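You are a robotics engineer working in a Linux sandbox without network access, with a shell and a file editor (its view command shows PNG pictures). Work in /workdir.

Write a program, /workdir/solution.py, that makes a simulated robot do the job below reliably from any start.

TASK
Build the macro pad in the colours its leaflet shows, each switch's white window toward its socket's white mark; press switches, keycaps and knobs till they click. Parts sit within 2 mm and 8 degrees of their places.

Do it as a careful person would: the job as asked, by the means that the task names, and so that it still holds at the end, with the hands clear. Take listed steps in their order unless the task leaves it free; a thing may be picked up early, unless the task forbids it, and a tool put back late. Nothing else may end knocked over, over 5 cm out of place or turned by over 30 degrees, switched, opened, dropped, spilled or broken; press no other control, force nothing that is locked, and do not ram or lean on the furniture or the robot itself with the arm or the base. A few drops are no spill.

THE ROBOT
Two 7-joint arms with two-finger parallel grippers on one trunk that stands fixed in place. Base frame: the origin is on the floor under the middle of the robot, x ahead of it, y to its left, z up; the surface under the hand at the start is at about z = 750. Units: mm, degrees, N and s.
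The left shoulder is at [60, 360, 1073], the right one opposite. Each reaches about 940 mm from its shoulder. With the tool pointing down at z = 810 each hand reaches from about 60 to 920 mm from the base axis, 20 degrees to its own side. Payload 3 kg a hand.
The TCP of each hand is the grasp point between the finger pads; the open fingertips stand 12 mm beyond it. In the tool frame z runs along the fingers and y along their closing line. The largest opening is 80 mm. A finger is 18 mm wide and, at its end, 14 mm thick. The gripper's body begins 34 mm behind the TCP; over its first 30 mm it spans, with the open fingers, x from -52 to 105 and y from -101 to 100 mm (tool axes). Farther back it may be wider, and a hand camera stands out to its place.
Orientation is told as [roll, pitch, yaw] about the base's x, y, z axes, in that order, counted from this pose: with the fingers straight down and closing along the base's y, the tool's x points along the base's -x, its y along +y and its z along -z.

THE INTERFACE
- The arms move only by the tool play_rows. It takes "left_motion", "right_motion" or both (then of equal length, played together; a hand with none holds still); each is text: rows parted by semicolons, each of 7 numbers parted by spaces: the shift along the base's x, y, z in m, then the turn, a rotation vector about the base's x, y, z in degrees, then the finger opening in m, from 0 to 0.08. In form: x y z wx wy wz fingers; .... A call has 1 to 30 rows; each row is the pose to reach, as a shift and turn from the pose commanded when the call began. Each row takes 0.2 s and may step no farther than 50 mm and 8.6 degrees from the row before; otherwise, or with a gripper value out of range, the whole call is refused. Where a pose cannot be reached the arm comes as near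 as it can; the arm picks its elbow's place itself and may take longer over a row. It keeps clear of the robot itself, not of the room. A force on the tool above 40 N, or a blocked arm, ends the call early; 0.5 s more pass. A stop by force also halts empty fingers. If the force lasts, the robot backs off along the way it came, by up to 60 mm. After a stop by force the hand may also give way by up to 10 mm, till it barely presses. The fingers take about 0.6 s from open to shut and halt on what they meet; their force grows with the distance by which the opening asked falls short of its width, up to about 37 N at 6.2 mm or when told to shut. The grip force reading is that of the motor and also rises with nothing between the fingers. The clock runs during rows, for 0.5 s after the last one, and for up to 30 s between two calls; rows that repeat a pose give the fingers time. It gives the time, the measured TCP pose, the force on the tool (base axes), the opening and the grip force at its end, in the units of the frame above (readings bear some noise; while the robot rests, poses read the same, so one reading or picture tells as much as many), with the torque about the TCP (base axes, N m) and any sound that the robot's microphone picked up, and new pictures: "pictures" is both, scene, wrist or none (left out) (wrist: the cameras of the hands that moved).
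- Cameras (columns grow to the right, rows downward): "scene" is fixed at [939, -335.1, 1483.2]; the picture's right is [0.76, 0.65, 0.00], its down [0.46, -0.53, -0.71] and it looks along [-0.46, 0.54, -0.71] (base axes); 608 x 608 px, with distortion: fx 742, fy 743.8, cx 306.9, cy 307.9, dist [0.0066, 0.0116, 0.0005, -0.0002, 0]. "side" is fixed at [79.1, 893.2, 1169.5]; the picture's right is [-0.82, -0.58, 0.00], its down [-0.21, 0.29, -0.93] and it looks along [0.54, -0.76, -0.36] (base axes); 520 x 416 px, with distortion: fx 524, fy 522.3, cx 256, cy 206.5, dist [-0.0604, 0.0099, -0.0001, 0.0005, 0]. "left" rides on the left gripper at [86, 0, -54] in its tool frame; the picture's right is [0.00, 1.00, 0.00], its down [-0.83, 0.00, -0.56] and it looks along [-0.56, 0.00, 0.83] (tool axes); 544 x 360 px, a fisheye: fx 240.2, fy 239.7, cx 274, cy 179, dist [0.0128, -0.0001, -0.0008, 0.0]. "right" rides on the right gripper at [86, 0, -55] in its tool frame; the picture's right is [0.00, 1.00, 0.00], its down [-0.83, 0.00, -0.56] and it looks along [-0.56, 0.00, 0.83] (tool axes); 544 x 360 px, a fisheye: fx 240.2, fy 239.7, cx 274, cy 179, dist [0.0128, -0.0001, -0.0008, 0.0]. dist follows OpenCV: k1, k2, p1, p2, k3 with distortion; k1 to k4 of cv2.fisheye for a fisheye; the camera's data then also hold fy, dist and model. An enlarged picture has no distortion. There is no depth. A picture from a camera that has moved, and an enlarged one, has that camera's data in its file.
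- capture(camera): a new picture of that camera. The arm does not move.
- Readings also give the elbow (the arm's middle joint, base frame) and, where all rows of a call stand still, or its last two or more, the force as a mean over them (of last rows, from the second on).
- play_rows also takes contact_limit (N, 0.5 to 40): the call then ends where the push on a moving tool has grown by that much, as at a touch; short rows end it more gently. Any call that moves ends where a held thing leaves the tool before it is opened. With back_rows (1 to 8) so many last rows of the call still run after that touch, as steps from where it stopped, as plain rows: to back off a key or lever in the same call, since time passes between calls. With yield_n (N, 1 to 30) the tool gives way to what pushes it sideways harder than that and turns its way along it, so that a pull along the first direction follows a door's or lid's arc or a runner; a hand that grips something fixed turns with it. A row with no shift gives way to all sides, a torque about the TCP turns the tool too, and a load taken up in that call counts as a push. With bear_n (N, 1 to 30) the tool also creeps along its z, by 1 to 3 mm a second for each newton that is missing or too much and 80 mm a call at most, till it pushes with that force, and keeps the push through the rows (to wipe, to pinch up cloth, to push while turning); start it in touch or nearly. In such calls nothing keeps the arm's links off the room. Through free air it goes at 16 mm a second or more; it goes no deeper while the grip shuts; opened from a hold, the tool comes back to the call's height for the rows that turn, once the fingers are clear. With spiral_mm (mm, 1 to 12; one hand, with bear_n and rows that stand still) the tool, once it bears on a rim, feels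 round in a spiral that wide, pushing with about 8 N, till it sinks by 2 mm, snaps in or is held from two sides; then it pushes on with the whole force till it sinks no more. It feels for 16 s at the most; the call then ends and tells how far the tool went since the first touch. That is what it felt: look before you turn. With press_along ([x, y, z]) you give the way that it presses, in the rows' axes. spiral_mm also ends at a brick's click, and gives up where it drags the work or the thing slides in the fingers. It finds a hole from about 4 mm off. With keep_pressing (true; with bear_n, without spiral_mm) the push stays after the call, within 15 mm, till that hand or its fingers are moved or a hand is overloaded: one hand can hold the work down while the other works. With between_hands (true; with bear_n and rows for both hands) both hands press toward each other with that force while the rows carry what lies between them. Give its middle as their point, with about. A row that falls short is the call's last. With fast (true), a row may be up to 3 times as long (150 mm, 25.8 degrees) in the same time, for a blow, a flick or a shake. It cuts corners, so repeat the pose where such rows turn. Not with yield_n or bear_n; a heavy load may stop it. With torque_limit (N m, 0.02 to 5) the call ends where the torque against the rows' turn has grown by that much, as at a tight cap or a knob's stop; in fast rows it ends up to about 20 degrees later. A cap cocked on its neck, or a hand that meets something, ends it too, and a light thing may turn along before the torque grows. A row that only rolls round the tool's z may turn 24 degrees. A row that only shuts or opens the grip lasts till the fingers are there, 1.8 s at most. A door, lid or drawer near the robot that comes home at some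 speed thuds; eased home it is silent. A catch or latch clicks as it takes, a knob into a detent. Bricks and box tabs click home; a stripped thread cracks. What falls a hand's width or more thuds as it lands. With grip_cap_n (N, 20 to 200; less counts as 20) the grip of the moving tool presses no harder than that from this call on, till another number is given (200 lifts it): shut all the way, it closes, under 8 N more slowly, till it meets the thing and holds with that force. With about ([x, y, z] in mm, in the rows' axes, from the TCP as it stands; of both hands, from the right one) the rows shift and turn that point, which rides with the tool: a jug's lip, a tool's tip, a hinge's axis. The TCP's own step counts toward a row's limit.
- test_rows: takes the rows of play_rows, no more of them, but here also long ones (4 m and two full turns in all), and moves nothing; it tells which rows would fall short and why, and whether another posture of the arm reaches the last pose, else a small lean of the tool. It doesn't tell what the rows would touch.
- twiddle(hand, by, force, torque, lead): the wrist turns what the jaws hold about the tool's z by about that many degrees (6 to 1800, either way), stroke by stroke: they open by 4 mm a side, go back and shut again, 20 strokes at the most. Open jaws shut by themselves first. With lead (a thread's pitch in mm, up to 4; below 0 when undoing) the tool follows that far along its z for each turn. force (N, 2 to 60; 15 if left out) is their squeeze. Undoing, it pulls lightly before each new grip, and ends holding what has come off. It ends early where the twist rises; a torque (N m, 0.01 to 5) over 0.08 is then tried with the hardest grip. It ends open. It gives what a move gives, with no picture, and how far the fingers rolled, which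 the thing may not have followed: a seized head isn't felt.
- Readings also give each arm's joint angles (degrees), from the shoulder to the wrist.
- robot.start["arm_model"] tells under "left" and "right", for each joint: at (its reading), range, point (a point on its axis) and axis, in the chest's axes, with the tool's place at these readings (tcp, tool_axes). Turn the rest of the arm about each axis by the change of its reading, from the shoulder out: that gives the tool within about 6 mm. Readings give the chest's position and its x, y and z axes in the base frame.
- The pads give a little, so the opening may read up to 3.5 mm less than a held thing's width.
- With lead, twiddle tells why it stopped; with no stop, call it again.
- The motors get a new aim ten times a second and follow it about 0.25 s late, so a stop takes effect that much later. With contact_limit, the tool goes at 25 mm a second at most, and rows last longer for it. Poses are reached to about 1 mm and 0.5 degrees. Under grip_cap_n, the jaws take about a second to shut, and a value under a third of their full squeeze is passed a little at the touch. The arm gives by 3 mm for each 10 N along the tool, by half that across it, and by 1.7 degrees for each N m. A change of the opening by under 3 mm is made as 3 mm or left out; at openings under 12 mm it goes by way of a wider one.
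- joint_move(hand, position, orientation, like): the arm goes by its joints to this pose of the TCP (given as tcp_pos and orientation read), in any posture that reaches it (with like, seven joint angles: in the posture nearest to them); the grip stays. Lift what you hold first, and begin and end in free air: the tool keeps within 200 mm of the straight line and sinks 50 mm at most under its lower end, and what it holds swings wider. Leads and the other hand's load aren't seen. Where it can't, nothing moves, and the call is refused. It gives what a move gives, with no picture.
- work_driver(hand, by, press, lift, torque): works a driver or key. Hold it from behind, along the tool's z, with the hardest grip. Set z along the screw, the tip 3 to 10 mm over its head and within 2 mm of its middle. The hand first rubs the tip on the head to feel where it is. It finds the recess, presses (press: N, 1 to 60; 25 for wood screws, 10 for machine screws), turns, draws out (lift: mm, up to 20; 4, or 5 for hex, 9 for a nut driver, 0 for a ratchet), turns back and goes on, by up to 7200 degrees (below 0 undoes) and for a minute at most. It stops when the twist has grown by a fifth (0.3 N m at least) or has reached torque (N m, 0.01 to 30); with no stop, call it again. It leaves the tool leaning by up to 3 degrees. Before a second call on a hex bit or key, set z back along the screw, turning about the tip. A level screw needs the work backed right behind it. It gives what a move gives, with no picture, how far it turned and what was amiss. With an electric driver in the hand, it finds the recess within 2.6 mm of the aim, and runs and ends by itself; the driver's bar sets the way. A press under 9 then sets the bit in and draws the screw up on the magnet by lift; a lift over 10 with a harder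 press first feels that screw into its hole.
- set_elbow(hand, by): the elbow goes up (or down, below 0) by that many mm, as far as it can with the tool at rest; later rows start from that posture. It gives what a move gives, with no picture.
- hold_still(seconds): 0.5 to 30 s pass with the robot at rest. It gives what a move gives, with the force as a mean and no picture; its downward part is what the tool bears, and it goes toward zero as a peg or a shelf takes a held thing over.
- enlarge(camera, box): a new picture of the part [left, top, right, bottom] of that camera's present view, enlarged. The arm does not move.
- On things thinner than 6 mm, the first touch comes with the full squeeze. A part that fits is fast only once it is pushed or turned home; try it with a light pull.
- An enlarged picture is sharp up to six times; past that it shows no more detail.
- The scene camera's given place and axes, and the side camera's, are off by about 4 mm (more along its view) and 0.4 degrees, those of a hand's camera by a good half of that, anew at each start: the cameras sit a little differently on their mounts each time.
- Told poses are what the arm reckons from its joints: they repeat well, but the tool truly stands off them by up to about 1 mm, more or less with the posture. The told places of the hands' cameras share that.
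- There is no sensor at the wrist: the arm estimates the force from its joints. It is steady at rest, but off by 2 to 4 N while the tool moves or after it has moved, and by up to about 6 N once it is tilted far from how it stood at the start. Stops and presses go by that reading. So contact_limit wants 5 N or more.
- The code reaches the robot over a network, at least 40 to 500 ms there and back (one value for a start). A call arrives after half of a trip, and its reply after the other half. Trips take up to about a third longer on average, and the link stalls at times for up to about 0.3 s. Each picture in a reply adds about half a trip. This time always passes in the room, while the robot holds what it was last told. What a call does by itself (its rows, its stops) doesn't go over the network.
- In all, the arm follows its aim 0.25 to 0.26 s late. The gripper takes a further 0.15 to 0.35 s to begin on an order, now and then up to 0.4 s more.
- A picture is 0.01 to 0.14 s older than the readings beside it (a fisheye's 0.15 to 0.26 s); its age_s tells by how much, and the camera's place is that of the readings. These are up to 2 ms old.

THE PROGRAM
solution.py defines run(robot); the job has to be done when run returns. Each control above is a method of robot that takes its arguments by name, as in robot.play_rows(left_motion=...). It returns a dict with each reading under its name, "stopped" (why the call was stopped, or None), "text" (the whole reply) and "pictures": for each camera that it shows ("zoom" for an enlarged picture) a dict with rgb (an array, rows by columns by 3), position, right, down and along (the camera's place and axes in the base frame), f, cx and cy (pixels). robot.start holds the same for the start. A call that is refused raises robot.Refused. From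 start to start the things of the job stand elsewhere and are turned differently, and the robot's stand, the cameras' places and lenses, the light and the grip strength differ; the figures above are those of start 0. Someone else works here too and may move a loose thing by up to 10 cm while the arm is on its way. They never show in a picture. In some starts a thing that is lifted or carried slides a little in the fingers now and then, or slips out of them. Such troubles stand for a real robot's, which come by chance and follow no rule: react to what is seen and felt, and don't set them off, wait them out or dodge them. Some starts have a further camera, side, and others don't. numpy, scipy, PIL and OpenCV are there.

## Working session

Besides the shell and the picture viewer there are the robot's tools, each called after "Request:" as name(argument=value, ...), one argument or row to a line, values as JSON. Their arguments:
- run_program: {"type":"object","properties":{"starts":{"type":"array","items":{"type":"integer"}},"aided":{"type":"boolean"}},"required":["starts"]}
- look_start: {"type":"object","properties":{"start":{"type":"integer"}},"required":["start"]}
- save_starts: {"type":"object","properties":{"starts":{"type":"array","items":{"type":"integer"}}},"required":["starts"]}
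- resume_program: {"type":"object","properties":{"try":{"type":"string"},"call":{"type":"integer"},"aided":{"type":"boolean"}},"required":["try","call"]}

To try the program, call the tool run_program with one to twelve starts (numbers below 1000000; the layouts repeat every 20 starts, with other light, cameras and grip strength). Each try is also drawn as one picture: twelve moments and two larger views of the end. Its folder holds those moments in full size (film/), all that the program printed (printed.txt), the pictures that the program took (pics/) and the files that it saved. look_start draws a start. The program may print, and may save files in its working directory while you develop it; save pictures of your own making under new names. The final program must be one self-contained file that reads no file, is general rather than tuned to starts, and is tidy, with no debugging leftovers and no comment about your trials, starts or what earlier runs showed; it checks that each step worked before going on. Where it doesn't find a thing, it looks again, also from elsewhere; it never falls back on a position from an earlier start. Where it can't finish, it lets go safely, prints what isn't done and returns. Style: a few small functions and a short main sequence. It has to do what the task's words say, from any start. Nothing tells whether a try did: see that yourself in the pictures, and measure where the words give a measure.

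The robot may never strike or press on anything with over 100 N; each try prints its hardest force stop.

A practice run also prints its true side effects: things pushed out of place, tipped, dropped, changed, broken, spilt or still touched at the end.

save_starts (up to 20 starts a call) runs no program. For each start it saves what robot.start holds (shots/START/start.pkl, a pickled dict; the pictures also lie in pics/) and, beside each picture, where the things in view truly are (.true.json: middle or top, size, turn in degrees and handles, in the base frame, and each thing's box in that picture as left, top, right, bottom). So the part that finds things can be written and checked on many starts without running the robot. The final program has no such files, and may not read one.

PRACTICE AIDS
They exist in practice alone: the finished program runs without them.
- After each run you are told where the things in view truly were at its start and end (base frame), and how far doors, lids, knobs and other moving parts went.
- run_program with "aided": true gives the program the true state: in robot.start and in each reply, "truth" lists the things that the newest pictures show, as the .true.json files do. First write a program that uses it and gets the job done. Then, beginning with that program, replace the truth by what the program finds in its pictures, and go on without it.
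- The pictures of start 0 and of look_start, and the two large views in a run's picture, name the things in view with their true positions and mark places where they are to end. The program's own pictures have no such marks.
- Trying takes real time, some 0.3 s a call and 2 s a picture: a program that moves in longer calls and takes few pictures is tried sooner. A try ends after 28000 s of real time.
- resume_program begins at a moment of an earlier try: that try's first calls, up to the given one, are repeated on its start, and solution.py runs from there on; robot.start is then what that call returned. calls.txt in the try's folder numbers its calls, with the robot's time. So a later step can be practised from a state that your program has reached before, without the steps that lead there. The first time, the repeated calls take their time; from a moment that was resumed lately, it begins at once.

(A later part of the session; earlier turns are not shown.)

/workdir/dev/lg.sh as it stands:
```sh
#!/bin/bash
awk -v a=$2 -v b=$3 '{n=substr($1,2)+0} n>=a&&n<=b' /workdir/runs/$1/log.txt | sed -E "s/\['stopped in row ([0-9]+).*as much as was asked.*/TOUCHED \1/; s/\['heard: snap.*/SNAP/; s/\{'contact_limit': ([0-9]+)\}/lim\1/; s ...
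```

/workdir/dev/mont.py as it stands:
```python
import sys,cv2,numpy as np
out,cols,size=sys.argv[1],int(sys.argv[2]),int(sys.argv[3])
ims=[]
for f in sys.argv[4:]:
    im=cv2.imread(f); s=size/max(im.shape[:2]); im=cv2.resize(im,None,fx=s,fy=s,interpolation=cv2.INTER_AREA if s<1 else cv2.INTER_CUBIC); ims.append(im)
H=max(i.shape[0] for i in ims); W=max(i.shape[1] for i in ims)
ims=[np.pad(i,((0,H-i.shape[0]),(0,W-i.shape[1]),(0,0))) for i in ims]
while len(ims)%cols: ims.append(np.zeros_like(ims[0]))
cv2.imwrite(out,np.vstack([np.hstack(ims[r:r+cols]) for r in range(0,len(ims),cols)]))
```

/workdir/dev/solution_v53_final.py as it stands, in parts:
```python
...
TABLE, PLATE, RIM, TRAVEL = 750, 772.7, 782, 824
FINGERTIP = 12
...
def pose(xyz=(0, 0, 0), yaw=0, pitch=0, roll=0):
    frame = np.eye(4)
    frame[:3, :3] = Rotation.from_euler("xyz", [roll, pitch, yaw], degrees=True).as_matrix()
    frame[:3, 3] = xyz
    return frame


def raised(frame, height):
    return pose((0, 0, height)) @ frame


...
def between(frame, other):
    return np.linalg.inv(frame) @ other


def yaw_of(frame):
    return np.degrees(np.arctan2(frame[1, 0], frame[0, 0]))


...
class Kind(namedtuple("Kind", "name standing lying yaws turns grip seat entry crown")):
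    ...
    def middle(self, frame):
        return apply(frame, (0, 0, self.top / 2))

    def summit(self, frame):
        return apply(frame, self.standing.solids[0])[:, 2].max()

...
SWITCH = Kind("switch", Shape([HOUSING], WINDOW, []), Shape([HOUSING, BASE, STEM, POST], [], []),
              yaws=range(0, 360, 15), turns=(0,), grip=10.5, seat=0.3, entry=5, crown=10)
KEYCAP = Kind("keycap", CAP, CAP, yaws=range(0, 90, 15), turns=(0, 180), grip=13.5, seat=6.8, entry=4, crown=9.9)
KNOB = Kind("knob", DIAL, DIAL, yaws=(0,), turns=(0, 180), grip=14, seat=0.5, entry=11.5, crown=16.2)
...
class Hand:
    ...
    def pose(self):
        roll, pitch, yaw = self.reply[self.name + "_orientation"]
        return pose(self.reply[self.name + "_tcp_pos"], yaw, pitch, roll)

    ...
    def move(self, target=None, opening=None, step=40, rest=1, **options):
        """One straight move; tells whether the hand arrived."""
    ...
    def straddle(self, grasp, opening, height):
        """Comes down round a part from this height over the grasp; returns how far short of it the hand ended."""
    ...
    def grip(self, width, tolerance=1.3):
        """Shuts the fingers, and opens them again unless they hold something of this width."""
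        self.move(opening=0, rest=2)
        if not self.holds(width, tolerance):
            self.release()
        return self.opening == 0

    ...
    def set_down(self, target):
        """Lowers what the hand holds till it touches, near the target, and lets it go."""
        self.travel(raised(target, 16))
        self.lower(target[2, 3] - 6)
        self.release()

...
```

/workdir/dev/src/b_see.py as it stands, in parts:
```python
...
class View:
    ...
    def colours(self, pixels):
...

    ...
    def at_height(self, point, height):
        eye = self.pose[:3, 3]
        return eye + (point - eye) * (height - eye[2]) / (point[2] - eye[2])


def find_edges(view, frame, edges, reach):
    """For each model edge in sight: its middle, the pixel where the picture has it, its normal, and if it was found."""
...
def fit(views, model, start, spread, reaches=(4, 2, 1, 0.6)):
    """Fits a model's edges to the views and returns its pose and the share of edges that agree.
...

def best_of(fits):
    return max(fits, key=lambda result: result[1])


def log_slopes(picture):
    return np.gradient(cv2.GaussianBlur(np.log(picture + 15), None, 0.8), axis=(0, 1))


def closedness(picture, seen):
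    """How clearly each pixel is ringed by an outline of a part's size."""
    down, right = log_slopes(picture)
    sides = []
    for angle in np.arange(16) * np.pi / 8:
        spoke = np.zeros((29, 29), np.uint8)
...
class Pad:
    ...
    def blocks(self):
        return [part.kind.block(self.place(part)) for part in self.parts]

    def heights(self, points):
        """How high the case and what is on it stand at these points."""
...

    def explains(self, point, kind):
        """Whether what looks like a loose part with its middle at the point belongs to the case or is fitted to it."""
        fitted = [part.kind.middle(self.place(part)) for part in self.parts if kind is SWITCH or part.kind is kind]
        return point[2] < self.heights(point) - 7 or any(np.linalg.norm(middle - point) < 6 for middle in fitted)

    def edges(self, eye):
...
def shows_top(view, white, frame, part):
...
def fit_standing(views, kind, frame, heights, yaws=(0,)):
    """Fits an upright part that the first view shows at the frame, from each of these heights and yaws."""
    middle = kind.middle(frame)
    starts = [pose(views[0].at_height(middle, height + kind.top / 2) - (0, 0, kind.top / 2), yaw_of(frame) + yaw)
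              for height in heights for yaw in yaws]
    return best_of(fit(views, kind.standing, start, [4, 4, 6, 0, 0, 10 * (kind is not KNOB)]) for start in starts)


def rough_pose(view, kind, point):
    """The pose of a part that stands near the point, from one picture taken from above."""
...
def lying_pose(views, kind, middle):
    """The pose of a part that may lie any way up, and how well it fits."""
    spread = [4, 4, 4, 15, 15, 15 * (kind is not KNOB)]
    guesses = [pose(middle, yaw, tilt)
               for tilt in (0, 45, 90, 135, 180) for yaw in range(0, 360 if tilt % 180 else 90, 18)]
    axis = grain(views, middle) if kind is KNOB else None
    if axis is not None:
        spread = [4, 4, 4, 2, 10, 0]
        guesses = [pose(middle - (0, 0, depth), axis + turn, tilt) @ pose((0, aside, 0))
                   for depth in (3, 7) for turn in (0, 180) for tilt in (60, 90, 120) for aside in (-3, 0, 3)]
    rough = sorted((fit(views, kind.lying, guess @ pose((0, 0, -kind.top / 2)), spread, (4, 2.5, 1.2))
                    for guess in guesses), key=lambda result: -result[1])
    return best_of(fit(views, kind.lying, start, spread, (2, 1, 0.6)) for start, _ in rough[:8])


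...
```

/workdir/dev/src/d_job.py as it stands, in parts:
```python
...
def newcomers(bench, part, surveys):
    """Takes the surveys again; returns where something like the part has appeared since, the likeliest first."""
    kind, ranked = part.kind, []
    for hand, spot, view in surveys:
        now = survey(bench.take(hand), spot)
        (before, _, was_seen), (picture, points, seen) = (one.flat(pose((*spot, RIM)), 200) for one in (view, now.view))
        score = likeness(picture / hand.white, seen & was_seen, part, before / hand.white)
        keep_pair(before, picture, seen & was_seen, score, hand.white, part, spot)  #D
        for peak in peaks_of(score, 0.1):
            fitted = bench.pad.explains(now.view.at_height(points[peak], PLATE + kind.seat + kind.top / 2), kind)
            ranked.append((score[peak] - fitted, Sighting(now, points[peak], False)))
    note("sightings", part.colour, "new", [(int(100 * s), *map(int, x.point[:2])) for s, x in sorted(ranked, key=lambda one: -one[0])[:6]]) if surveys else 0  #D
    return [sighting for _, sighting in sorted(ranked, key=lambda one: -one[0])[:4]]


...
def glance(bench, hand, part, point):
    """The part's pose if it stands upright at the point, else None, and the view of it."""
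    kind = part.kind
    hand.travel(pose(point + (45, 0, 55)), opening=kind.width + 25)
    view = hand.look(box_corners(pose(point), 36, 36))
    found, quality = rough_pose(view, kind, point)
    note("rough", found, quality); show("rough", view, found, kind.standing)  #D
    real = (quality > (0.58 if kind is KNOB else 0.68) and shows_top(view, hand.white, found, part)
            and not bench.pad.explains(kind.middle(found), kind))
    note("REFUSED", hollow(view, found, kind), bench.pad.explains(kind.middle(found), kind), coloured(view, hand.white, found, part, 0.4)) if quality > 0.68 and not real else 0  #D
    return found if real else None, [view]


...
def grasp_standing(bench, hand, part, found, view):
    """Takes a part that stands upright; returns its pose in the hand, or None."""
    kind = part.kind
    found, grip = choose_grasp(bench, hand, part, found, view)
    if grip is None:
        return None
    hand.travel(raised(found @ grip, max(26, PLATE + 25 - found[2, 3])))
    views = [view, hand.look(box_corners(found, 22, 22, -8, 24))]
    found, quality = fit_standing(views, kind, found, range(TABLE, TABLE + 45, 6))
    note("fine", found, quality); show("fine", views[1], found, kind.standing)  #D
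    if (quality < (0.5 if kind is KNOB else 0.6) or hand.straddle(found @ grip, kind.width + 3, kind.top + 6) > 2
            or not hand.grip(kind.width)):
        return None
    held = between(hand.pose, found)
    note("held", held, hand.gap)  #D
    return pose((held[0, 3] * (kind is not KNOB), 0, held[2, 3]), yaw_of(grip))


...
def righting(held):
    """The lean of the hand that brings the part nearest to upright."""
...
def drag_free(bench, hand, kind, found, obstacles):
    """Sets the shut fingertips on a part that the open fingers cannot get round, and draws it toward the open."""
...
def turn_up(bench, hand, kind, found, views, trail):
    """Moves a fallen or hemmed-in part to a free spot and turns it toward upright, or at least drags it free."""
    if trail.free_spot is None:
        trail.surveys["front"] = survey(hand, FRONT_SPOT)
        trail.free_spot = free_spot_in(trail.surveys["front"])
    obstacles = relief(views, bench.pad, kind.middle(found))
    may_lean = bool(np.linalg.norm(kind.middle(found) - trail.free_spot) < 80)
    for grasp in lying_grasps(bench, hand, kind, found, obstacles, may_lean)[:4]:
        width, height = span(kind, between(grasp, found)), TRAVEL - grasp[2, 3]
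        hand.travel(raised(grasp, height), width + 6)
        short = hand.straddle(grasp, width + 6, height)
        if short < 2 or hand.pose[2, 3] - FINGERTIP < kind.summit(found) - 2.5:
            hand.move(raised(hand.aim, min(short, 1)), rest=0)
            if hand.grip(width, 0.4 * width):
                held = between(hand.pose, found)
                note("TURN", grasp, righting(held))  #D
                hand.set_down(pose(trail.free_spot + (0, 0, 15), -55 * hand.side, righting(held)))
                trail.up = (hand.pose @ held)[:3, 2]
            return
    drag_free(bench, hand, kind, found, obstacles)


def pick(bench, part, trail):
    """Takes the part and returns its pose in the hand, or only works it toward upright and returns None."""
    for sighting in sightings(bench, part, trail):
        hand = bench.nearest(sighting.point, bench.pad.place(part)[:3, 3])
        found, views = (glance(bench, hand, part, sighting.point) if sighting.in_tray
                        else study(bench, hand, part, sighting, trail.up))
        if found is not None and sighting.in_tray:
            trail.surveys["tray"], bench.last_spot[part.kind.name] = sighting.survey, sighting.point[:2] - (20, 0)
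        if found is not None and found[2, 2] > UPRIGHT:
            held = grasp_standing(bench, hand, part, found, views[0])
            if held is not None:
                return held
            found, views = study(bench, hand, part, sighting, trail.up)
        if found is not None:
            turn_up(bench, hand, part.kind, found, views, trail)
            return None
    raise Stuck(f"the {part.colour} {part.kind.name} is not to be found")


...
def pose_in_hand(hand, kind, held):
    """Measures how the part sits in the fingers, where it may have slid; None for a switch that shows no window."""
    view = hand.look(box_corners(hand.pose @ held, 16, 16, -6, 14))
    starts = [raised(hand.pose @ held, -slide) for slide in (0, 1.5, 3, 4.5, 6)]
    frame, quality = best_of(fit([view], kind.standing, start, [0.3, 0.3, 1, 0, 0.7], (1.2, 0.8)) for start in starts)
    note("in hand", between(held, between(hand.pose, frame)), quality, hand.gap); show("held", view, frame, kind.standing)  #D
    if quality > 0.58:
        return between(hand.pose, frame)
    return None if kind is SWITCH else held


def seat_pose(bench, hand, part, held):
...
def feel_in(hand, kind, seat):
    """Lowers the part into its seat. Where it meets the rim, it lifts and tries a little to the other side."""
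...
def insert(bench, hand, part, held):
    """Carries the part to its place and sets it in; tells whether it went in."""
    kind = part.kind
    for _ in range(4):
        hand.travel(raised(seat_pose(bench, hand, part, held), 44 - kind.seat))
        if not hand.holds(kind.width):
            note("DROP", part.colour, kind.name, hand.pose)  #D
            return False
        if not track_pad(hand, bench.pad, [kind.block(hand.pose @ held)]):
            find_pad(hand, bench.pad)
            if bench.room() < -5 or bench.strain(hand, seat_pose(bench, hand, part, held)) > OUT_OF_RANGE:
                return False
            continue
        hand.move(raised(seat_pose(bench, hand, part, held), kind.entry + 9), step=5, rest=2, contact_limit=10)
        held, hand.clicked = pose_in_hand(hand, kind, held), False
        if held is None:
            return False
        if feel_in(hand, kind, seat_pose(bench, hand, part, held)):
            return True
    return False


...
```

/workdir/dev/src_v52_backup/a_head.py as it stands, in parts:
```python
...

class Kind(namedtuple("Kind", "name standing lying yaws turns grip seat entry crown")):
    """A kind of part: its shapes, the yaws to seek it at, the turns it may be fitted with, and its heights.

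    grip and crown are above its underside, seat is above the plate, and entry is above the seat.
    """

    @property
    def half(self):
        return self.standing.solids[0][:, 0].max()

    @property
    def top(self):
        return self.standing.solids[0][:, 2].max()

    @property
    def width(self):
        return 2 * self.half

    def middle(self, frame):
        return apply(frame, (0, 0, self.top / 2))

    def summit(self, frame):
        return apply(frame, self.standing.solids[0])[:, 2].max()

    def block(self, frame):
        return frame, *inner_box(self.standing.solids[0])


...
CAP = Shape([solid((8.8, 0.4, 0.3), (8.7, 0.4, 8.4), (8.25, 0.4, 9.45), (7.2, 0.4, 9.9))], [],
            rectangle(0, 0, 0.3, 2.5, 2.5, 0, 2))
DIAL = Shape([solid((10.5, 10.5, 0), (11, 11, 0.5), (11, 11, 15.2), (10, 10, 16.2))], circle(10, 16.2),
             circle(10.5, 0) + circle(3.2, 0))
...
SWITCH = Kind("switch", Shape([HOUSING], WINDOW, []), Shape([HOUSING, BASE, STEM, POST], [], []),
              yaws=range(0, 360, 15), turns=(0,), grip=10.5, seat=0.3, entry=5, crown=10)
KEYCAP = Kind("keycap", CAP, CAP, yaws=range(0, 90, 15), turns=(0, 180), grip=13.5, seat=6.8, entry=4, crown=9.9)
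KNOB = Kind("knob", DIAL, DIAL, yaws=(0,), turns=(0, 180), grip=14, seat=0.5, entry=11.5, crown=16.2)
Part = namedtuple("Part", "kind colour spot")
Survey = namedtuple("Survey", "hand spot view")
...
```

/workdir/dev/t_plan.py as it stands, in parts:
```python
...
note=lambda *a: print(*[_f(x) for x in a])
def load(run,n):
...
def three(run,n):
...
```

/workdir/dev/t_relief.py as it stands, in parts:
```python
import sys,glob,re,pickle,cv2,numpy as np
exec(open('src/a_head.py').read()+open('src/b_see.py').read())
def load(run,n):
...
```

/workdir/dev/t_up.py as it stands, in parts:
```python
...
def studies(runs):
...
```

```bash
cd /workdir/dev && python - <<'E'
p='src/b_see.py'; s=open(p).read()
s=s.replace('''def best_of(fits):
    return max(fits, key=lambda result: result[1])
''','''def best_of(fits):
    return max(fits, key=lambda result: result[1])


def contrast(view, frame, model):
    """How much the colours differ across the model's edges; a true outline has more of it than shading."""
    _, found, normal, _ = find_edges(view, frame, model.edges(between(frame, view.pose)[:3, 3]), 0.8)
    if not len(found):
        return 0
    across = 0.5 * normal / (normal ** 2).sum(1, keepdims=True)
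    inner, outer = np.log(view.colours(np.array([found - across, found + across])) + 15)
    return np.minimum(np.linalg.norm(inner - outer, axis=1), 0.3).mean()
''')
open(p,'w').write(s)
p='src/d_job.py'; s=open(p).read()
old=s[s.index('    starts = [raised(hand.pose @ held, -slide)'):s.index('    note("in hand"')]
s=s.replace(old,'''    fits = [fit([view], kind.standing, raised(hand.pose @ held, -slide), [0.3, 0.3, 1, 0, 0.7], (1.2, 0.8))
            for slide in (0, 1.5, 3, 4.5, 6)]
    frame, quality = max(fits, key=lambda result: result[1] + 4 * contrast(view, result[0], kind.standing))
''')
s=s.replace('''        held, hand.clicked = pose_in_hand(hand, kind, held), False
        if held is None:
            return False
        if feel_in(hand, kind, seat_pose(bench, hand, part, held)):''','''        measured, hand.clicked = pose_in_hand(hand, kind, held), False
        if measured is None:
            return False
        if feel_in(hand, kind, seat_pose(bench, hand, part, measured)):''')
old=s[s.index('        if short < 2 or hand.pose[2, 3] - FINGERTIP < kind.summit'):s.index('def pick(')]
s=s.replace(old,'''        if short < 2 or hand.pose[2, 3] - FINGERTIP < kind.summit(found) - 2.5:
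            hand.move(raised(hand.aim, min(short, 1)), rest=0)
            if hand.grip(width, 0.4 * width):
                held = between(hand.pose, found)
                note("TURN", grasp, righting(held))  #D
                hand.set_down(pose(trail.free_spot + (0, 0, 15), -55 * hand.side, righting(held)))
                trail.up = (hand.pose @ held)[:3, 2]
            elif short >= 2:
                break
            return
    drag_free(bench, hand, kind, found, obstacles)


''')
open(p,'w').write(s)
E
python build.py; cat > t_fine.py <<'E'
from t_plan import *
K=dict(switch=SWITCH,keycap=KEYCAP,knob=KNOB); num=lambda s:[float(x) for x in re.findall(r'-?\d+\.?\d*',s)]
R=[]
for f in sorted(glob.glob('/workdir/runs/0[23]*_start*/log.txt')):
    run=f.split('/')[3]; L=open(f).read().splitlines()
    if run[:3] not in('022','031','028'): continue
    for i,l in enumerate(L):
        if '=====' in l: kind=K[l.split()[3]]; col=l.split()[2]; rough=None
        if ' rough ' in l: rough=int(l.split()[0][1:])
        if ' LYING ' in l: rough=None
        if ' fine ' not in l or rough is None or kind is SWITCH: continue
        n=int(l.split()[0][1:]); V=[load(run,rough),load(run,n)]; fr=pickle.load(open('/workdir/runs/%s/f%03d_rough.pkl'%(run,rough),'rb'))
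        m=kind.middle(fr); F=[]
        for h in range(TABLE,TABLE+45,6):
            a,q=fit(V,kind.standing,pose(V[0].at_height(m,h+kind.top/2)-(0,0,kind.top/2),yaw_of(fr)),[4,4,6,0,0,10*(kind is not KNOB)]); F.append((a[2,3],q,np.mean([contrast(v,a,kind.standing) for v in V])))
        R.append((run,n,col,kind.name,F))
for k in('keycap','knob'):
    for w in (0,4):
        B=[(r,n,c,max(F,key=lambda f:f[1]+w*f[2])) for r,n,c,kk,F in R if kk==k]
        print(k,w,len(B),np.percentile([b[3][0] for b in B],[0,1,5,50,95,99,100]),[('%s:%d %s z%.1f q%.2f p%.2f'%(r[:3]+r[9:],n,c,*f)) for r,n,c,f in B if abs(f[0]-774.2)>1.8])
print(sorted('%.2f/%.2f'%(f[2],f[1]) for f in (max(F,key=lambda f:f[1]) for r,n,c,kk,F in R))[:25])
E
time python t_fine.py
```

```text
1220 lines
keycap 0 258 [770.3  772.76 773.33 773.99 774.91 775.48 783.53] ['022109:376 teal z780.6 q0.63 p0.17', '031222:284 yellow z770.3 q0.67 p0.27', '031224:407 teal z783.5 q0.50 p0.14']
keycap 4 258 [772.47 772.68 773.25 773.98 774.9  775.27 780.58] ['022109:376 teal z780.6 q0.63 p0.17']
knob 0 64 [773.07 773.1  773.67 774.18 774.77 775.21 775.86] []
knob 4 64 [773.07 773.1  773.67 774.18 774.77 775.21 775.86] []
['0.14/0.50', '0.16/0.61', '0.17/0.56', '0.17/0.63', '0.26/0.56', '0.26/0.63', '0.26/0.63', '0.27/0.60', '0.27/0.62', '0.27/0.66', '0.27/0.67', '0.27/0.68', '0.27/0.68', '0.27/0.68', '0.27/0.69', '0.27/0.69', '0.27/0.71', '0.27/0.72', '0.27/0.73', '0.27/0.74', '0.27/0.74', '0.27/0.78', '0.27/0.78', '0.27/0.80', '0.27/0.80']
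real	0m49.116s
user	0m47.427s
sys	0m0.557s
```

```bash
cd /workdir/dev && cat > t_con.py <<'E'
from t_up import *
R=[]
for run,n,Y,part,q,t in studies(['027','028','029','030','031']):
    V=three(run,n); f=Y['found']; k=part.kind
    model=k.standing if f[2,2]>.86 else k.lying
    T=pickle.load(open('/workdir/runs/%s/v%03d.pkl'%(run,n),'rb'))['truth']
    R.append((np.mean([contrast(v,f,model) for v in V]),q,part.colour+k.name[:2],'T' if t else '?' if part.colour=='black' or k is KNOB or not T else '-',run[:3]+run[9:]+':%d'%n))
for m in 'T?-':
    print(m,sum(r[3]==m for r in R),' '.join('%.2f/%.2f/%s/%s'%(r[0],r[1],r[2],r[4]) for r in sorted(R) if r[3]==m and r[1]>.415)[:1500]); print()
E
time python t_con.py
```

```text
T 229 0.24/0.64/bluesw/0271:527 0.24/0.70/redsw/0283:166 0.24/0.47/bluesw/02710:303 0.25/0.59/pinkke/0283:2196 0.25/0.74/redsw/0275:128 0.25/0.75/bluesw/0271:384 0.25/0.61/bluesw/0271:774 0.25/0.70/bluesw/027204:813 0.25/0.67/pinkke/0283:2288 0.25/0.64/bluesw/027204:923 0.25/0.66/bluesw/027204:879 0.25/0.67/bluesw/027204:858 0.25/0.63/bluesw/0271:753 0.25/0.67/bluesw/027204:970 0.25/0.67/pinkke/0283:2626 0.25/0.69/bluesw/0271:611 0.25/0.75/bluesw/027204:902 0.25/0.69/bluesw/027204:835 0.25/0.64/bluesw/0271:815 0.25/0.64/bluesw/0271:732 0.25/0.63/bluesw/0271:556 0.25/0.69/bluesw/02710:384 0.25/0.71/redsw/027204:198 0.25/0.72/redsw/02710:125 0.25/0.71/redsw/0271:218 0.25/0.76/redsw/02710:200 0.25/0.72/redsw/027204:406 0.25/0.69/redsw/027204:301 0.25/0.72/bluesw/0271:584 0.25/0.68/bluesw/0271:800 0.25/0.74/bluesw/0271:475 0.26/0.60/redsw/0271:154 0.26/0.70/pinkke/0283:2463 0.26/0.65/bluesw/0271:840 0.26/0.61/redsw/0271:166 0.26/0.66/pinkke/0283:2372 0.26/0.60/redsw/0283:263 0.27/0.68/pinkke/0283:2536 0.27/0.73/redsw/027204:120 0.27/0.67/bluesw/027204:947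 0.27/0.84/bluesw/02710:357 0.27/0.70/bluesw/0271:446 0.27/0.60/redsw/0271:92 0.27/0.71/bluesw/0271:662 0.27/0.66/redsw/027204:379 0.27/0.70/bluesw/027204:698 0.27/0.65/redsw/0283:140 0.27/0.71/bluesw/027204:541 0.27/0.58/bluesw/02710:434 0.27/0.64/redsw/027204:92 0.28/0.67/redsw/027204:173 0.28/0.83/redsw/0283:90 0.28/0.74/redsw/0283:307 0.28/0.64/bluesw/0271:357 0.28/0.64/redsw/0283:241 0.28/0.70/pinkke/02710:654 0.28/0.83/bluesw/027

? 47 0.04/0.42/pinkke/031230:363 0.18/0.51/silverkn/02811:922 0.22/0.53/silverkn/02811:840 0.22/0.54/silverkn/02811:895 0.24/0.62/blackke/0286:755 0.24/0.52/silverkn/02811:812 0.25/0.49/silverkn/02811:867 0.25/0.72/blackke/0286:728 0.25/0.56/goldkn/02811:598 0.25/0.69/blackke/0286:784 0.25/0.70/blackke/0286:860 0.26/0.72/blackke/0286:699 0.26/0.73/pinkke/0303:17 0.26/0.72/blackke/0286:794 0.26/0.65/silverkn/028204:921 0.26/0.68/blackke/0286:821 0.26/0.73/blackke/0286:831 0.27/0.67/silverkn/0282:955 0.27/0.76/redsw/031231:90 0.27/0.60/silverkn/02811:729 0.28/0.79/pinkke/031230:384 0.28/0.54/silverkn/0288:820 0.28/0.61/silverkn/02811:787 0.28/0.61/yellowke/031222:293 0.28/0.77/redsw/031231:61 0.28/0.62/silverkn/02811:760 0.28/0.70/silverkn/02710:939 0.29/0.67/silverkn/0287:3036 0.29/0.67/goldkn/0275:761 0.29/0.66/goldkn/0282:906 0.29/0.88/blackke/0289:632 0.29/0.70/silverkn/02811:702 0.29/0.66/goldkn/0289:714 0.29/0.57/goldkn/02811:625 0.29/0.53/goldkn/02811:651 0.30/0.74/blackke/0282:858 0.30/0.89/goldkn/0289:683 0.30/0.83/blackke/02811:546 0.30/0.86/blackke/0287:2943 0.30/0.89/tealke/031226:534 0.30/0.89/tealke/031226:426 0.30/0.79/redsw/031231:115 0.30/0.90/tealke/031226:497 0.30/0.91/yellowke/031222:319 0.30/0.92/tealke/031226:454 0.30/0.92/tealke/031226:466

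- 104 0.15/0.47/pinkke/0283:1965 0.16/0.49/pinkke/0287:2701 0.16/0.42/pinkke/0287:2211 0.16/0.42/pinkke/0287:1963 0.16/0.53/purpleke/0275:659 0.16/0.51/pinkke/0283:1459 0.16/0.45/pinkke/0283:975 0.16/0.50/pinkke/0283:724 0.17/0.51/pinkke/0283:1146 0.17/0.52/pinkke/0283:805 0.17/0.50/pinkke/0283:1055 0.17/0.56/purpleke/0275:653 0.17/0.48/pinkke/0283:2345 0.17/0.47/pinkke/0287:2820 0.18/0.44/pinkke/0283:1061 0.18/0.45/pinkke/0287:2577 0.18/0.44/pinkke/0287:1230 0.18/0.45/pinkke/0287:985 0.18/0.45/pinkke/0287:1839 0.18/0.52/purpleke/0275:665 0.18/0.45/pinkke/0287:1591 0.18/0.47/pinkke/0287:2087 0.19/0.46/pinkke/0287:1467 0.19/0.56/pinkke/0283:1829 0.19/0.46/pinkke/0287:2334 0.19/0.58/pinkke/0283:1292 0.19/0.48/pinkke/0287:746 0.20/0.44/pinkke/0287:2460 0.20/0.50/pinkke/0283:712 0.21/0.64/pinkke/0283:1585 0.21/0.53/pinkke/0283:1210 0.22/0.60/pinkke/0283:969 0.22/0.59/pinkke/0283:1049 0.22/0.57/pinkke/0283:1134 0.23/0.59/pinkke/0283:883 0.24/0.51/pinkke/0287:1236 0.24/0.60/pinkke/0283:1453 0.24/0.65/pinkke/0283:2510 0.25/0.50/pinkke/0287:2583 0.25/0.64/pinkke/0283:1959 0.25/0.70/pinkke/0283:666 0.26/0.69/pinkke/0283:1298 0.26/0.78/pinkke/0283:1412 0.26/0.76/pinkke/0283:752 0.26/0.69/pinkke/0283:923 0.26/0.68/pinkke/0283:799 0.27/0.74/pinkke/0283:1533 0.27/0.59/pinkke/0283:2672 0.27/0.67/pinkke/0283:832 0.27/0.79/pinkke/0283:1001 0.27/0.67/pinkke/0283:2339 0.27/0.74/pinkke/0283:1160 0.27/0.65/pinkke/0283:1712 0.28/0.67/pinkke/0283:1089 0.28/0.73/pinkke/0283:1238 0.28/0.74/pinkke/0283:136

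real	0m8.179s
user	0m6.895s
sys	0m0.758s
```

```bash
cd /workdir/dev && python t_any.py switch,keycap 027 028 | cut -c1-900; python - <<'E'
p='src/b_see.py'; s=open(p).read()
s=s.replace('''    return np.minimum(np.linalg.norm(inner - outer, axis=1), 0.3).mean()
''','''    return np.minimum(np.linalg.norm(inner - outer, axis=1), 0.3).mean()


def clearest(views, model, fits):
    """The best of several fits of a part, judged also by contrast; a faint one has the quality 0."""
    rated = [(frame, quality, np.mean([contrast(view, frame, model) for view in views])) for frame, quality in fits]
    frame, quality, clarity = max(rated, key=lambda result: result[1] + 4 * result[2])
    return frame, quality * (clarity > 0.18)
''')
s=s.replace('''    return best_of(fit(views, kind.standing, start, [4, 4, 6, 0, 0, 10 * (kind is not KNOB)]) for start in starts)
''','''    spread = [4, 4, 6, 0, 0, 10 * (kind is not KNOB)]
    return clearest(views, kind.standing, [fit(views, kind.standing, start, spread) for start in starts])
''')
s=s.replace('''    return best_of(fit(views, kind.lying, start, spread, (2, 1, 0.6)) for start, _ in rough[:8])
''','''    return clearest(views, kind.lying, [fit(views, kind.lying, start, spread, (2, 1, 0.6)) for start, _ in rough[:8]])
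''')
open(p,'w').write(s)
p='src/d_job.py'; s=open(p).read()
s=s.replace('''max(fits, key=lambda result: result[1] + 4 * contrast(view, result[0], kind.standing))''','''clearest([view], kind.standing, fits)''')
open(p,'w').write(s)
E
python build.py; python t_any.py switch,keycap 027 028 | cut -c1-900
```

```text
169 [('keycap', 24, 16, 74, '204:642'), ('keycap', 144, 38, 64, '204:701'), ('keycap', 147, 178, 87, '5:583'), ('keycap', 180, 166, 64, '204:730'), ('keycap', 180, 169, 65, '1:1266'), ('switch', 38, 4, 51, '1:154'), ('switch', 38, 4, 55, '1:166'), ('switch', 38, 28, 62, '8:195'), ('switch', 57, 114, 60, '1:92'), ('switch', 133, 35, 59, '3:209'), ('switch', 146, 34, 65, '3:140'), ('switch', 146, 34, 73, '1:440'), ('switch', 146, 119, 49, '10:303')]
1228 lines
Still running in the background as job /tmp/bash_jobs.1000/4222dab04d6f (pid 6267).
```

```bash
cd /workdir/dev && cat > t_rough.py <<'E'
from t_plan import *
K=dict(switch=SWITCH,keycap=KEYCAP,knob=KNOB); num=lambda s:[float(x) for x in re.findall(r'-?\d+\.?\d*',s)]
R={}
for f in sorted(glob.glob('/workdir/runs/0[23]*_start*/log.txt')):
    run=f.split('/')[3]; L=open(f).read().splitlines()
    if run[:3] not in('022','031','028'): continue
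    for i,l in enumerate(L):
        if '=====' in l: kind=K[l.split()[3]]; col=l.split()[2]
        if ' rough ' not in l: continue
        n=int(l.split()[0][1:]); q=num(l)[-1]
        if q<.58: continue
        v=load(run,n); fr=pickle.load(open('/workdir/runs/%s/f%03d_rough.pkl'%(run,n),'rb'))
        R.setdefault(col+kind.name,[]).append((round(contrast(v,fr,kind.standing),2),q,run[:3]+run[9:]+':%d'%n))
for k,v in R.items(): print(k,len(v),[(float(a),b,c) for a,b,c in sorted(v)[:4]])
E
python t_rough.py; cat /tmp/bash_jobs.1000/4222dab04d6f/stdout | tail -1
```

```text
redswitch 131 [(0.30000001192092896, 0.83, '022102:27'), (0.30000001192092896, 0.83, '022102:50'), (0.30000001192092896, 0.83, '0286:97'), (0.30000001192092896, 0.83, '031228:87')]
blueswitch 130 [(0.30000001192092896, 0.66, '022117:125'), (0.30000001192092896, 0.78, '022116:182'), (0.30000001192092896, 0.8, '0287:167'), (0.30000001192092896, 0.81, '022100:171')]
whitekeycap 38 [(0.2199999988079071, 0.64, '031231:335'), (0.23999999463558197, 0.75, '0283:527'), (0.25, 0.7, '022100:241'), (0.25, 0.71, '022114:227')]
yellowkeycap 32 [(0.2800000011920929, 0.87, '031222:281'), (0.28999999165534973, 0.88, '022106:262'), (0.28999999165534973, 0.88, '031223:301'), (0.28999999165534973, 0.9, '028204:439')]
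orangekeycap 32 [(0.27000001072883606, 0.92, '02811:371'), (0.2800000011920929, 0.91, '031222:348'), (0.2800000011920929, 0.93, '022100:314'), (0.2800000011920929, 0.93, '022102:285')]
pinkkeycap 32 [(0.25, 0.68, '0288:428'), (0.25999999046325684, 0.89, '022117:311'), (0.25999999046325684, 0.91, '022100:338'), (0.27000001072883606, 0.81, '022109:321')]
greenkeycap 32 [(0.30000001192092896, 0.89, '031231:443'), (0.30000001192092896, 0.91, '022102:336'), (0.30000001192092896, 0.92, '022100:362'), (0.30000001192092896, 0.92, '0288:483')]
tealkeycap 34 [(0.28999999165534973, 0.91, '031228:382'), (0.28999999165534973, 0.93, '031227:407'), (0.30000001192092896, 0.88, '022119:350'), (0.30000001192092896, 0.89, '022115:352')]
purplekeycap 31 [(0.28999999165534973, 0.91, '031220:437'), (0.30000001192092896, 0.91, '031231:495'), (0.30000001192092896, 0.92, '031229:425'), (0.30000001192092896, 0.93, '022102:385')]
blackkeycap 33 [(0.20000000298023224, 0.61, '022117:410'), (0.28999999165534973, 0.87, '031231:521'), (0.30000001192092896, 0.89, '022115:401'), (0.30000001192092896, 0.9, '022100:437')]
goldknob 32 [(0.25999999046325684, 0.7, '022114:420'), (0.27000001072883606, 0.67, '031226:622'), (0.27000001072883606, 0.67, '031227:483'), (0.27000001072883606, 0.71, '022116:447')]
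silverknob 32 [(0.25, 0.79, '031224:524'), (0.25999999046325684, 0.75, '031230:547'), (0.25999999046325684, 0.77, '022116:470'), (0.25999999046325684, 0.77, '022117:458')]
1228 lines
```

```bash
cd /workdir/dev && tail -1 /tmp/bash_jobs.1000/4222dab04d6f/stdout; ./lg.sh 031_start231 330 345 150 | grep -v "^#[0-9]*\. \|option"; R=../runs; python mont.py m.png 4 320 $R/031_start231/o335_rough.jpg $R/022_start100/o241_rough.jpg $R/022_start117/o125_rough.jpg $R/028_start8/o428_rough.jpg
```

```text
169 [('keycap', 92, 10, 56, '204:672'), ('keycap', 144, 161, 62, '204:701'), ('keycap', 147, 178, 87, '5:583'), ('keycap', 180, 166, 64, '204:730'), ('keycap', 180, 167, 64, '1:1266'), ('switch', 38, 4, 51, '1:154'), ('switch', 38, 4, 55, '1:166'), ('switch', 38, 22, 57, '204:122'), ('switch', 38, 28, 62, '8:195'), ('switch', 57, 22, 59, '1:92'), ('switch', 133, 35, 59, '3:209'), ('switch', 146, 34, 65, '3:140'), ('switch', 146, 34, 73, '1:440'), ('switch', 146, 119, 49, '10:303')]
#330 find_pad [499.96 232.78 772.87|r0.0 p0.0 y77.3] 0.89
#333 sightings white trays [(95, 573, -133), (90, 680, -109), (89, 692, -108), (77, 533, -334), (74, 514, -334), (73, 533, -357)]
#335 rough [568.34 -133.39 789.29|r0.0 p0.0 y5.0] 0.64
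#338 sightings white trays [(94, 519, 15), (62, 679, 230), (55, 679, 247), (55, 711, 201), (39, 668, 1), (28, 694, 298)]
#340 rough [518.88 13.33 774.49|r0.0 p0.0 y0.0] 0.93
#343 fine [519.13 13.45 773.69|r0.0 p0.0 y0.2] 0.89
```

View /workdir/dev/m.png

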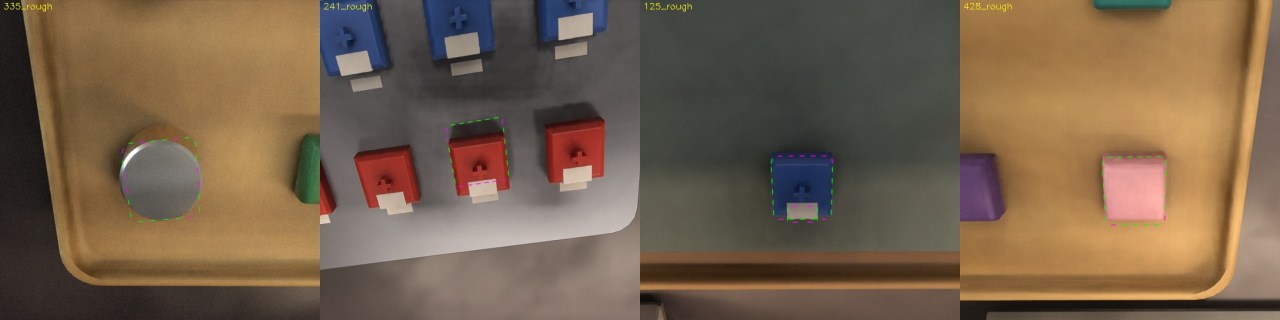

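```bash
cd /workdir/dev && cat > t_rival.py <<'E'
from t_plan import *
K=dict(switch=SWITCH,keycap=KEYCAP,knob=KNOB); num=lambda s:[float(x) for x in re.findall(r'-?\d+\.?\d*',s)]
R={}
for f in sorted(glob.glob('/workdir/runs/0[23]*_start*/log.txt')):
    run=f.split('/')[3]; L=open(f).read().splitlines()
    if run[:3] not in('022','031','028'): continue
    for i,l in enumerate(L):
        if '=====' in l: kind=K[l.split()[3]]; col=l.split()[2]
        if ' rough ' not in l or col not in('white','black','silver','gold','pink'): continue
        n=int(l.split()[0][1:]); q=num(l)[-1]
        if q<.58: continue
        v=load(run,n); fr=pickle.load(open('/workdir/runs/%s/f%03d_rough.pkl'%(run,n),'rb')); p=v.at_height(kind.middle(fr),PLATE+13)
        R.setdefault(col+kind.name,[]).append((int(100*rough_pose(v,KEYCAP,p)[1]),int(100*rough_pose(v,KNOB,p)[1])))
for k,v in R.items(): print(k,len(v),' '.join('%d/%d'%x for x in sorted(v)))
E
time python t_rival.py
```

```text
whitekeycap 38 58/43 62/80 64/46 65/45 70/40 70/48 70/58 71/50 73/42 74/46 77/52 80/49 84/45 87/42 87/43 89/36 89/46 90/40 90/41 90/53 91/45 92/37 92/41 92/44 92/44 92/45 92/47 92/48 92/52 93/42 93/43 93/45 93/45 93/47 93/53 93/55 94/40 94/52
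pinkkeycap 32 75/54 78/52 79/50 79/57 81/56 82/57 84/42 84/46 84/47 84/49 84/52 85/47 85/51 85/55 86/49 86/51 86/51 86/53 88/44 88/52 88/52 88/52 88/53 89/50 89/54 90/43 90/47 91/50 91/52 92/57 93/47 94/46
blackkeycap 33 61/78 86/46 89/44 90/44 90/45 91/42 91/51 91/53 92/46 92/47 92/48 92/49 92/49 92/50 92/51 92/55 93/39 93/40 93/43 93/46 93/46 93/46 93/47 93/51 93/54 93/56 93/59 93/64 94/45 94/51 94/58 94/61 94/62
goldknob 32 46/76 48/72 49/78 50/69 50/81 51/70 52/69 53/76 53/77 54/70 54/73 54/75 54/75 55/70 55/81 56/72 56/75 57/67 57/74 58/71 58/74 59/71 59/73 59/87 60/76 62/75 62/76 63/75 64/75 66/74 68/73 75/74
silverknob 32 46/76 48/75 50/75 52/83 52/86 53/80 53/84 54/80 54/80 54/82 55/80 56/54 56/57 56/75 56/76 56/82 58/79 58/79 59/86 60/80 61/80 62/85 63/65 63/83 63/84 64/79 66/78 67/77 67/77 68/80 68/81 73/83
real	0m26.252s
user	0m25.032s
sys	0m0.281s
```

```bash
cd /workdir/dev && cat > t_rival2.py <<'E'
from t_plan import *
K=dict(switch=SWITCH,keycap=KEYCAP,knob=KNOB); num=lambda s:[float(x) for x in re.findall(r'-?\d+\.?\d*',s)]
new=clearest
for f in sorted(glob.glob('/workdir/runs/0[23]*_start*/log.txt')):
    run=f.split('/')[3]; L=open(f).read().splitlines()
    if run[:3] not in('022','031','028'): continue
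    for i,l in enumerate(L):
        if '=====' in l: kind=K[l.split()[3]]; col=l.split()[2]
        if ' rough ' not in l or kind is SWITCH: continue
        n=int(l.split()[0][1:]); q=num(l)[-1]
        if q<.58: continue
        v=load(run,n); fr=pickle.load(open('/workdir/runs/%s/f%03d_rough.pkl'%(run,n),'rb')); p=v.at_height(kind.middle(fr),PLATE+13)
        G=rough_pose.__globals__; G['clearest']=new; a=rough_pose(v,kind,p); G['clearest']=lambda v,m,f:best_of(f); b=rough_pose(v,kind,p)
        if abs(a[1]-b[1])>.03 or a[1]<(.66 if kind is KNOB else .8): print(run,n,col,'log z%.1f q%.2f | old z%.1f q%.2f | new z%.1f q%.2f'%(fr[2,3],q,b[0][2,3],b[1],a[0][2,3],a[1]))
E
time python t_rival2.py
```

```text
022_start100 233 white log z747.7 q0.72 | old z747.8 q0.71 | new z747.8 q0.71
022_start100 241 white log z755.6 q0.70 | old z755.6 q0.71 | new z755.6 q0.71
022_start102 475 silver log z775.9 q0.81 | old z776.7 q0.62 | new z779.2 q0.58
022_start109 248 white log z774.9 q0.70 | old z775.0 q0.69 | new z767.4 q0.65
022_start114 227 white log z775.2 q0.71 | old z775.0 q0.71 | new z771.1 q0.59
022_start114 302 pink log z774.2 q0.84 | old z765.8 q0.76 | new z770.9 q0.75
022_start115 300 pink log z774.0 q0.77 | old z773.0 q0.79 | new z773.0 q0.79
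022_start117 410 black log z784.2 q0.61 | old z785.8 q0.62 | new z785.8 q0.62
028_start11 679 silver log z775.7 q0.73 | old z778.8 q0.55 | new z778.8 q0.55
028_start2 465 white log z766.6 q0.69 | old z765.9 q0.65 | new z765.9 q0.65
028_start7 402 white log z771.3 q0.70 | old z771.3 q0.71 | new z771.3 q0.71
028_start7 3013 silver log z775.9 q0.82 | old z775.7 q0.66 | new z775.7 q0.66
028_start8 428 pink log z774.5 q0.68 | old z773.3 q0.79 | new z773.3 q0.79
028_start9 374 white log z774.8 q0.73 | old z774.7 q0.78 | new z774.7 q0.78
031_start222 377 pink log z766.7 q0.73 | old z774.4 q0.80 | new z774.4 q0.80
031_start223 277 white log z774.3 q0.93 | old z764.8 q0.71 | new z764.8 q0.71
031_start224 270 white log z769.9 q0.73 | old z770.0 q0.73 | new z770.0 q0.73
031_start229 268 white log z765.6 q0.72 | old z765.6 q0.75 | new z765.6 q0.75
031_start231 335 white log z789.3 q0.64 | old z787.3 q0.63 | new z787.3 q0.63
real	1m2.520s
user	0m58.557s
sys	0m0.250s
```

```bash
cd /workdir/dev && python - <<'E'
p='src/b_see.py'; s=open(p).read()
i=s.index('\n\ndef clearest'); j=s.index('\n\ndef log_slopes'); s=s[:i]+s[j:]
s=s.replace('''    spread = [4, 4, 6, 0, 0, 10 * (kind is not KNOB)]
    return clearest(views, kind.standing, [fit(views, kind.standing, start, spread) for start in starts])
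''','''    return best_of(fit(views, kind.standing, start, [4, 4, 6, 0, 0, 10 * (kind is not KNOB)]) for start in starts)
''')
s=s.replace('''    return clearest(views, kind.lying, [fit(views, kind.lying, start, spread, (2, 1, 0.6)) for start, _ in rough[:8]])
''','''    return best_of(fit(views, kind.lying, start, spread, (2, 1, 0.6)) for start, _ in rough[:8])
''')
s=s.replace('''    def explains(self, point, kind):''','''    def explains(self, point):''')
s=s.replace('''for part in self.parts if kind is SWITCH or part.kind is kind]''','''for part in self.parts]''')
open(p,'w').write(s)
p='src/a_head.py'; s=open(p).read()
s=s.replace('"name standing lying yaws turns grip seat entry crown"','"name standing lying yaws least turns grip seat entry crown"')
s=s.replace('''    """A kind of part: its shapes, the yaws to seek it at, the turns it may be fitted with, and its heights.

    grip and crown''','''    """A kind of part: its shapes, the yaws to seek it at, the least share of its edges that must show, the turns it
    may be fitted with, and its heights.

    grip and crown''')
s=s.replace('yaws=range(0, 360, 15), turns','yaws=range(0, 360, 15), least=0.68, turns')
s=s.replace('KEYCAP = Kind("keycap", CAP, CAP, yaws=range(0, 90, 15), turns','KEYCAP = Kind("keycap", CAP, CAP,\n              yaws=range(0, 90, 15), least=0.63, turns')
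s=s.replace('KNOB = Kind("knob", DIAL, DIAL, yaws=(0,), turns','KNOB = Kind("knob", DIAL, DIAL,\n            yaws=(0,), least=0.58, turns')
open(p,'w').write(s)
p='src/d_job.py'; s=open(p).read()
s=s.replace('clearest([view], kind.standing, fits)','max(fits, key=lambda result: result[1] + 4 * contrast(view, result[0], kind.standing))')
s=s.replace('kind.seat + kind.top / 2), kind)','kind.seat + kind.top / 2))').replace('explains(kind.middle(found), kind)','explains(kind.middle(found))')
s=s.replace('''    real = (quality > (0.58 if kind is KNOB else 0.68) and shows_top(view, hand.white, found, part)
''','''    rival = rough_pose(view, KNOB, point)[1] + 0.04 if kind is KEYCAP else 0
    real = (quality > max(kind.least, rival) and shows_top(view, hand.white, found, part)
''')
s=s.replace('''    real = (quality > 0.42 and not bench.pad.explains(kind.middle(found))
''','''    real = (quality > 0.42 and np.mean([contrast(view, found, kind.lying) for view in views]) > 0.18
            and not bench.pad.explains(kind.middle(found))
''')
s=s.replace('''    if (quality < (0.5 if kind is KNOB else 0.6) or hand.straddle(found @ grip, kind.width + 3, kind.top + 6) > 2
            or not hand.grip(kind.width)):
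        return None
''','''    if quality < kind.least - 0.08 or contrast(views[1], found, kind.standing) < 0.18:
        return None
    if hand.straddle(found @ grip, kind.width + 3, kind.top + 6) > 2 or not hand.grip(kind.width):
        return None
''')
open(p,'w').write(s)
E
python build.py; diff src_v52_backup/b_see.py src/b_see.py | head -50; cat > t_fine2.py <<'E'
from t_up import *
num=lambda s:[float(x) for x in re.findall(r'-?\d+\.?\d*',s)]
R={}
for f in sorted(glob.glob('/workdir/runs/0[23]*_start*/log.txt')):
    run=f.split('/')[3]; L=open(f).read().splitlines()
    if run[:3]<'021': continue
    for i,l in enumerate(L):
        if '=====' in l: kind=K[l.split()[3]]; col=l.split()[2]
        if ' fine ' not in l: continue
        n=int(l.split()[0][1:]); fr=pickle.load(open('/workdir/runs/%s/f%03d_fine.pkl'%(run,n),'rb')); got=any(' held ' in x for x in L[i+1:i+9])
        R.setdefault((kind.name,got),[]).append((int(100*contrast(load(run,n),fr,kind.standing)),int(100*num(l)[-1]),col,run[:3]+run[9:]+':%d'%n))
for k,v in R.items(): print(k,len(v),sorted(v)[:7])
S=[]
for run,n,Y,part,q,t in studies(['027','028','029','030','031']):
    if t and q>.42: S.append((int(100*np.mean([contrast(v,Y['found'],part.kind.lying) for v in three(run,n)])),part.colour,int(t.get('tilt') or 0)))
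print(sorted(S)[:10])
E
python t_fine2.py
```

```text
1226 lines
105a106,115
> def contrast(view, frame, model):
>     """How much the colours differ across the model's edges; a true outline has more of it than shading."""
>     _, found, normal, _ = find_edges(view, frame, model.edges(between(frame, view.pose)[:3, 3]), 0.8)
>     if not len(found):
>         return 0
>     across = 0.5 * normal / (normal ** 2).sum(1, keepdims=True)
>     inner, outer = np.log(view.colours(np.array([found - across, found + across])) + 15)
>     return np.minimum(np.linalg.norm(inner - outer, axis=1), 0.3).mean()
> 
> 
175c185
<     def explains(self, point, kind):
---
>     def explains(self, point):
177c187
<         fitted = [part.kind.middle(self.place(part)) for part in self.parts if kind is SWITCH or part.kind is kind]
---
>         fitted = [part.kind.middle(self.place(part)) for part in self.parts]
354c364
<     """The pose of a part that stands or lies on a line of sight, and how well it fits; up is a hint of its top's way."""
---
>     """The pose of a part that stands or lies on a line of sight, and how well it fits; up hints at its top's way."""
('switch', True) 457 [(22, 61, 'red', '02110:199'), (22, 66, 'red', '0283:170'), (27, 78, 'red', '031223:108'), (29, 84, 'blue', '02510:231'), (29, 85, 'blue', '0287:346'), (29, 86, 'blue', '02710:259'), (29, 87, 'blue', '0287:192')]
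('switch', False) 15 [(13, 54, 'blue', '0217:914'), (13, 55, 'blue', '0217:982'), (15, 54, 'blue', '02511:551'), (18, 49, 'red', '0254:379'), (19, 48, 'red', '0255:114'), (20, 50, 'red', '0271:158'), (20, 52, 'red', '0251:366')]
('keycap', True) 441 [(14, 73, 'orange', '0213:451'), (23, 70, 'black', '0258:942'), (23, 71, 'black', '0257:734'), (24, 60, 'black', '0286:863'), (24, 75, 'white', '0254:2464'), (24, 81, 'black', '0213:1920'), (24, 85, 'pink', '0257:464')]
('knob', True) 115 [(20, 54, 'gold', '031222:518'), (23, 57, 'silver', '031222:551'), (25, 61, 'silver', '0288:824'), (26, 57, 'silver', '0211:1950'), (26, 60, 'gold', '022109:469'), (26, 61, 'silver', '02511:5645'), (26, 63, 'silver', '022118:552')]
('knob', False) 14 [(19, 48, 'silver', '0253:639'), (24, 53, 'silver', '0253:803'), (29, 59, 'gold', '0211:952'), (29, 70, 'gold', '0258:1355'), (29, 70, 'gold', '0258:985'), (29, 72, 'gold', '0258:1115'), (29, 72, 'gold', '0258:1290')]
('keycap', False) 158 [(3, 47, 'teal', '031224:407'), (3, 49, 'purple', '0275:640'), (3, 56, 'black', '022102:413'), (3, 57, 'pink', '031230:356'), (9, 61, 'teal', '022109:376'), (10, 51, 'pink', '0217:1863'), (11, 64, 'purple', '0254:2765')]
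[(24, 'blue', 146), (24, 'pink', 180), (24, 'pink', 180), (25, 'pink', 180), (25, 'pink', 180), (25, 'pink', 180), (26, 'blue', 90), (26, 'blue', 90), (26, 'pink', 180), (26, 'red', 90)]
```

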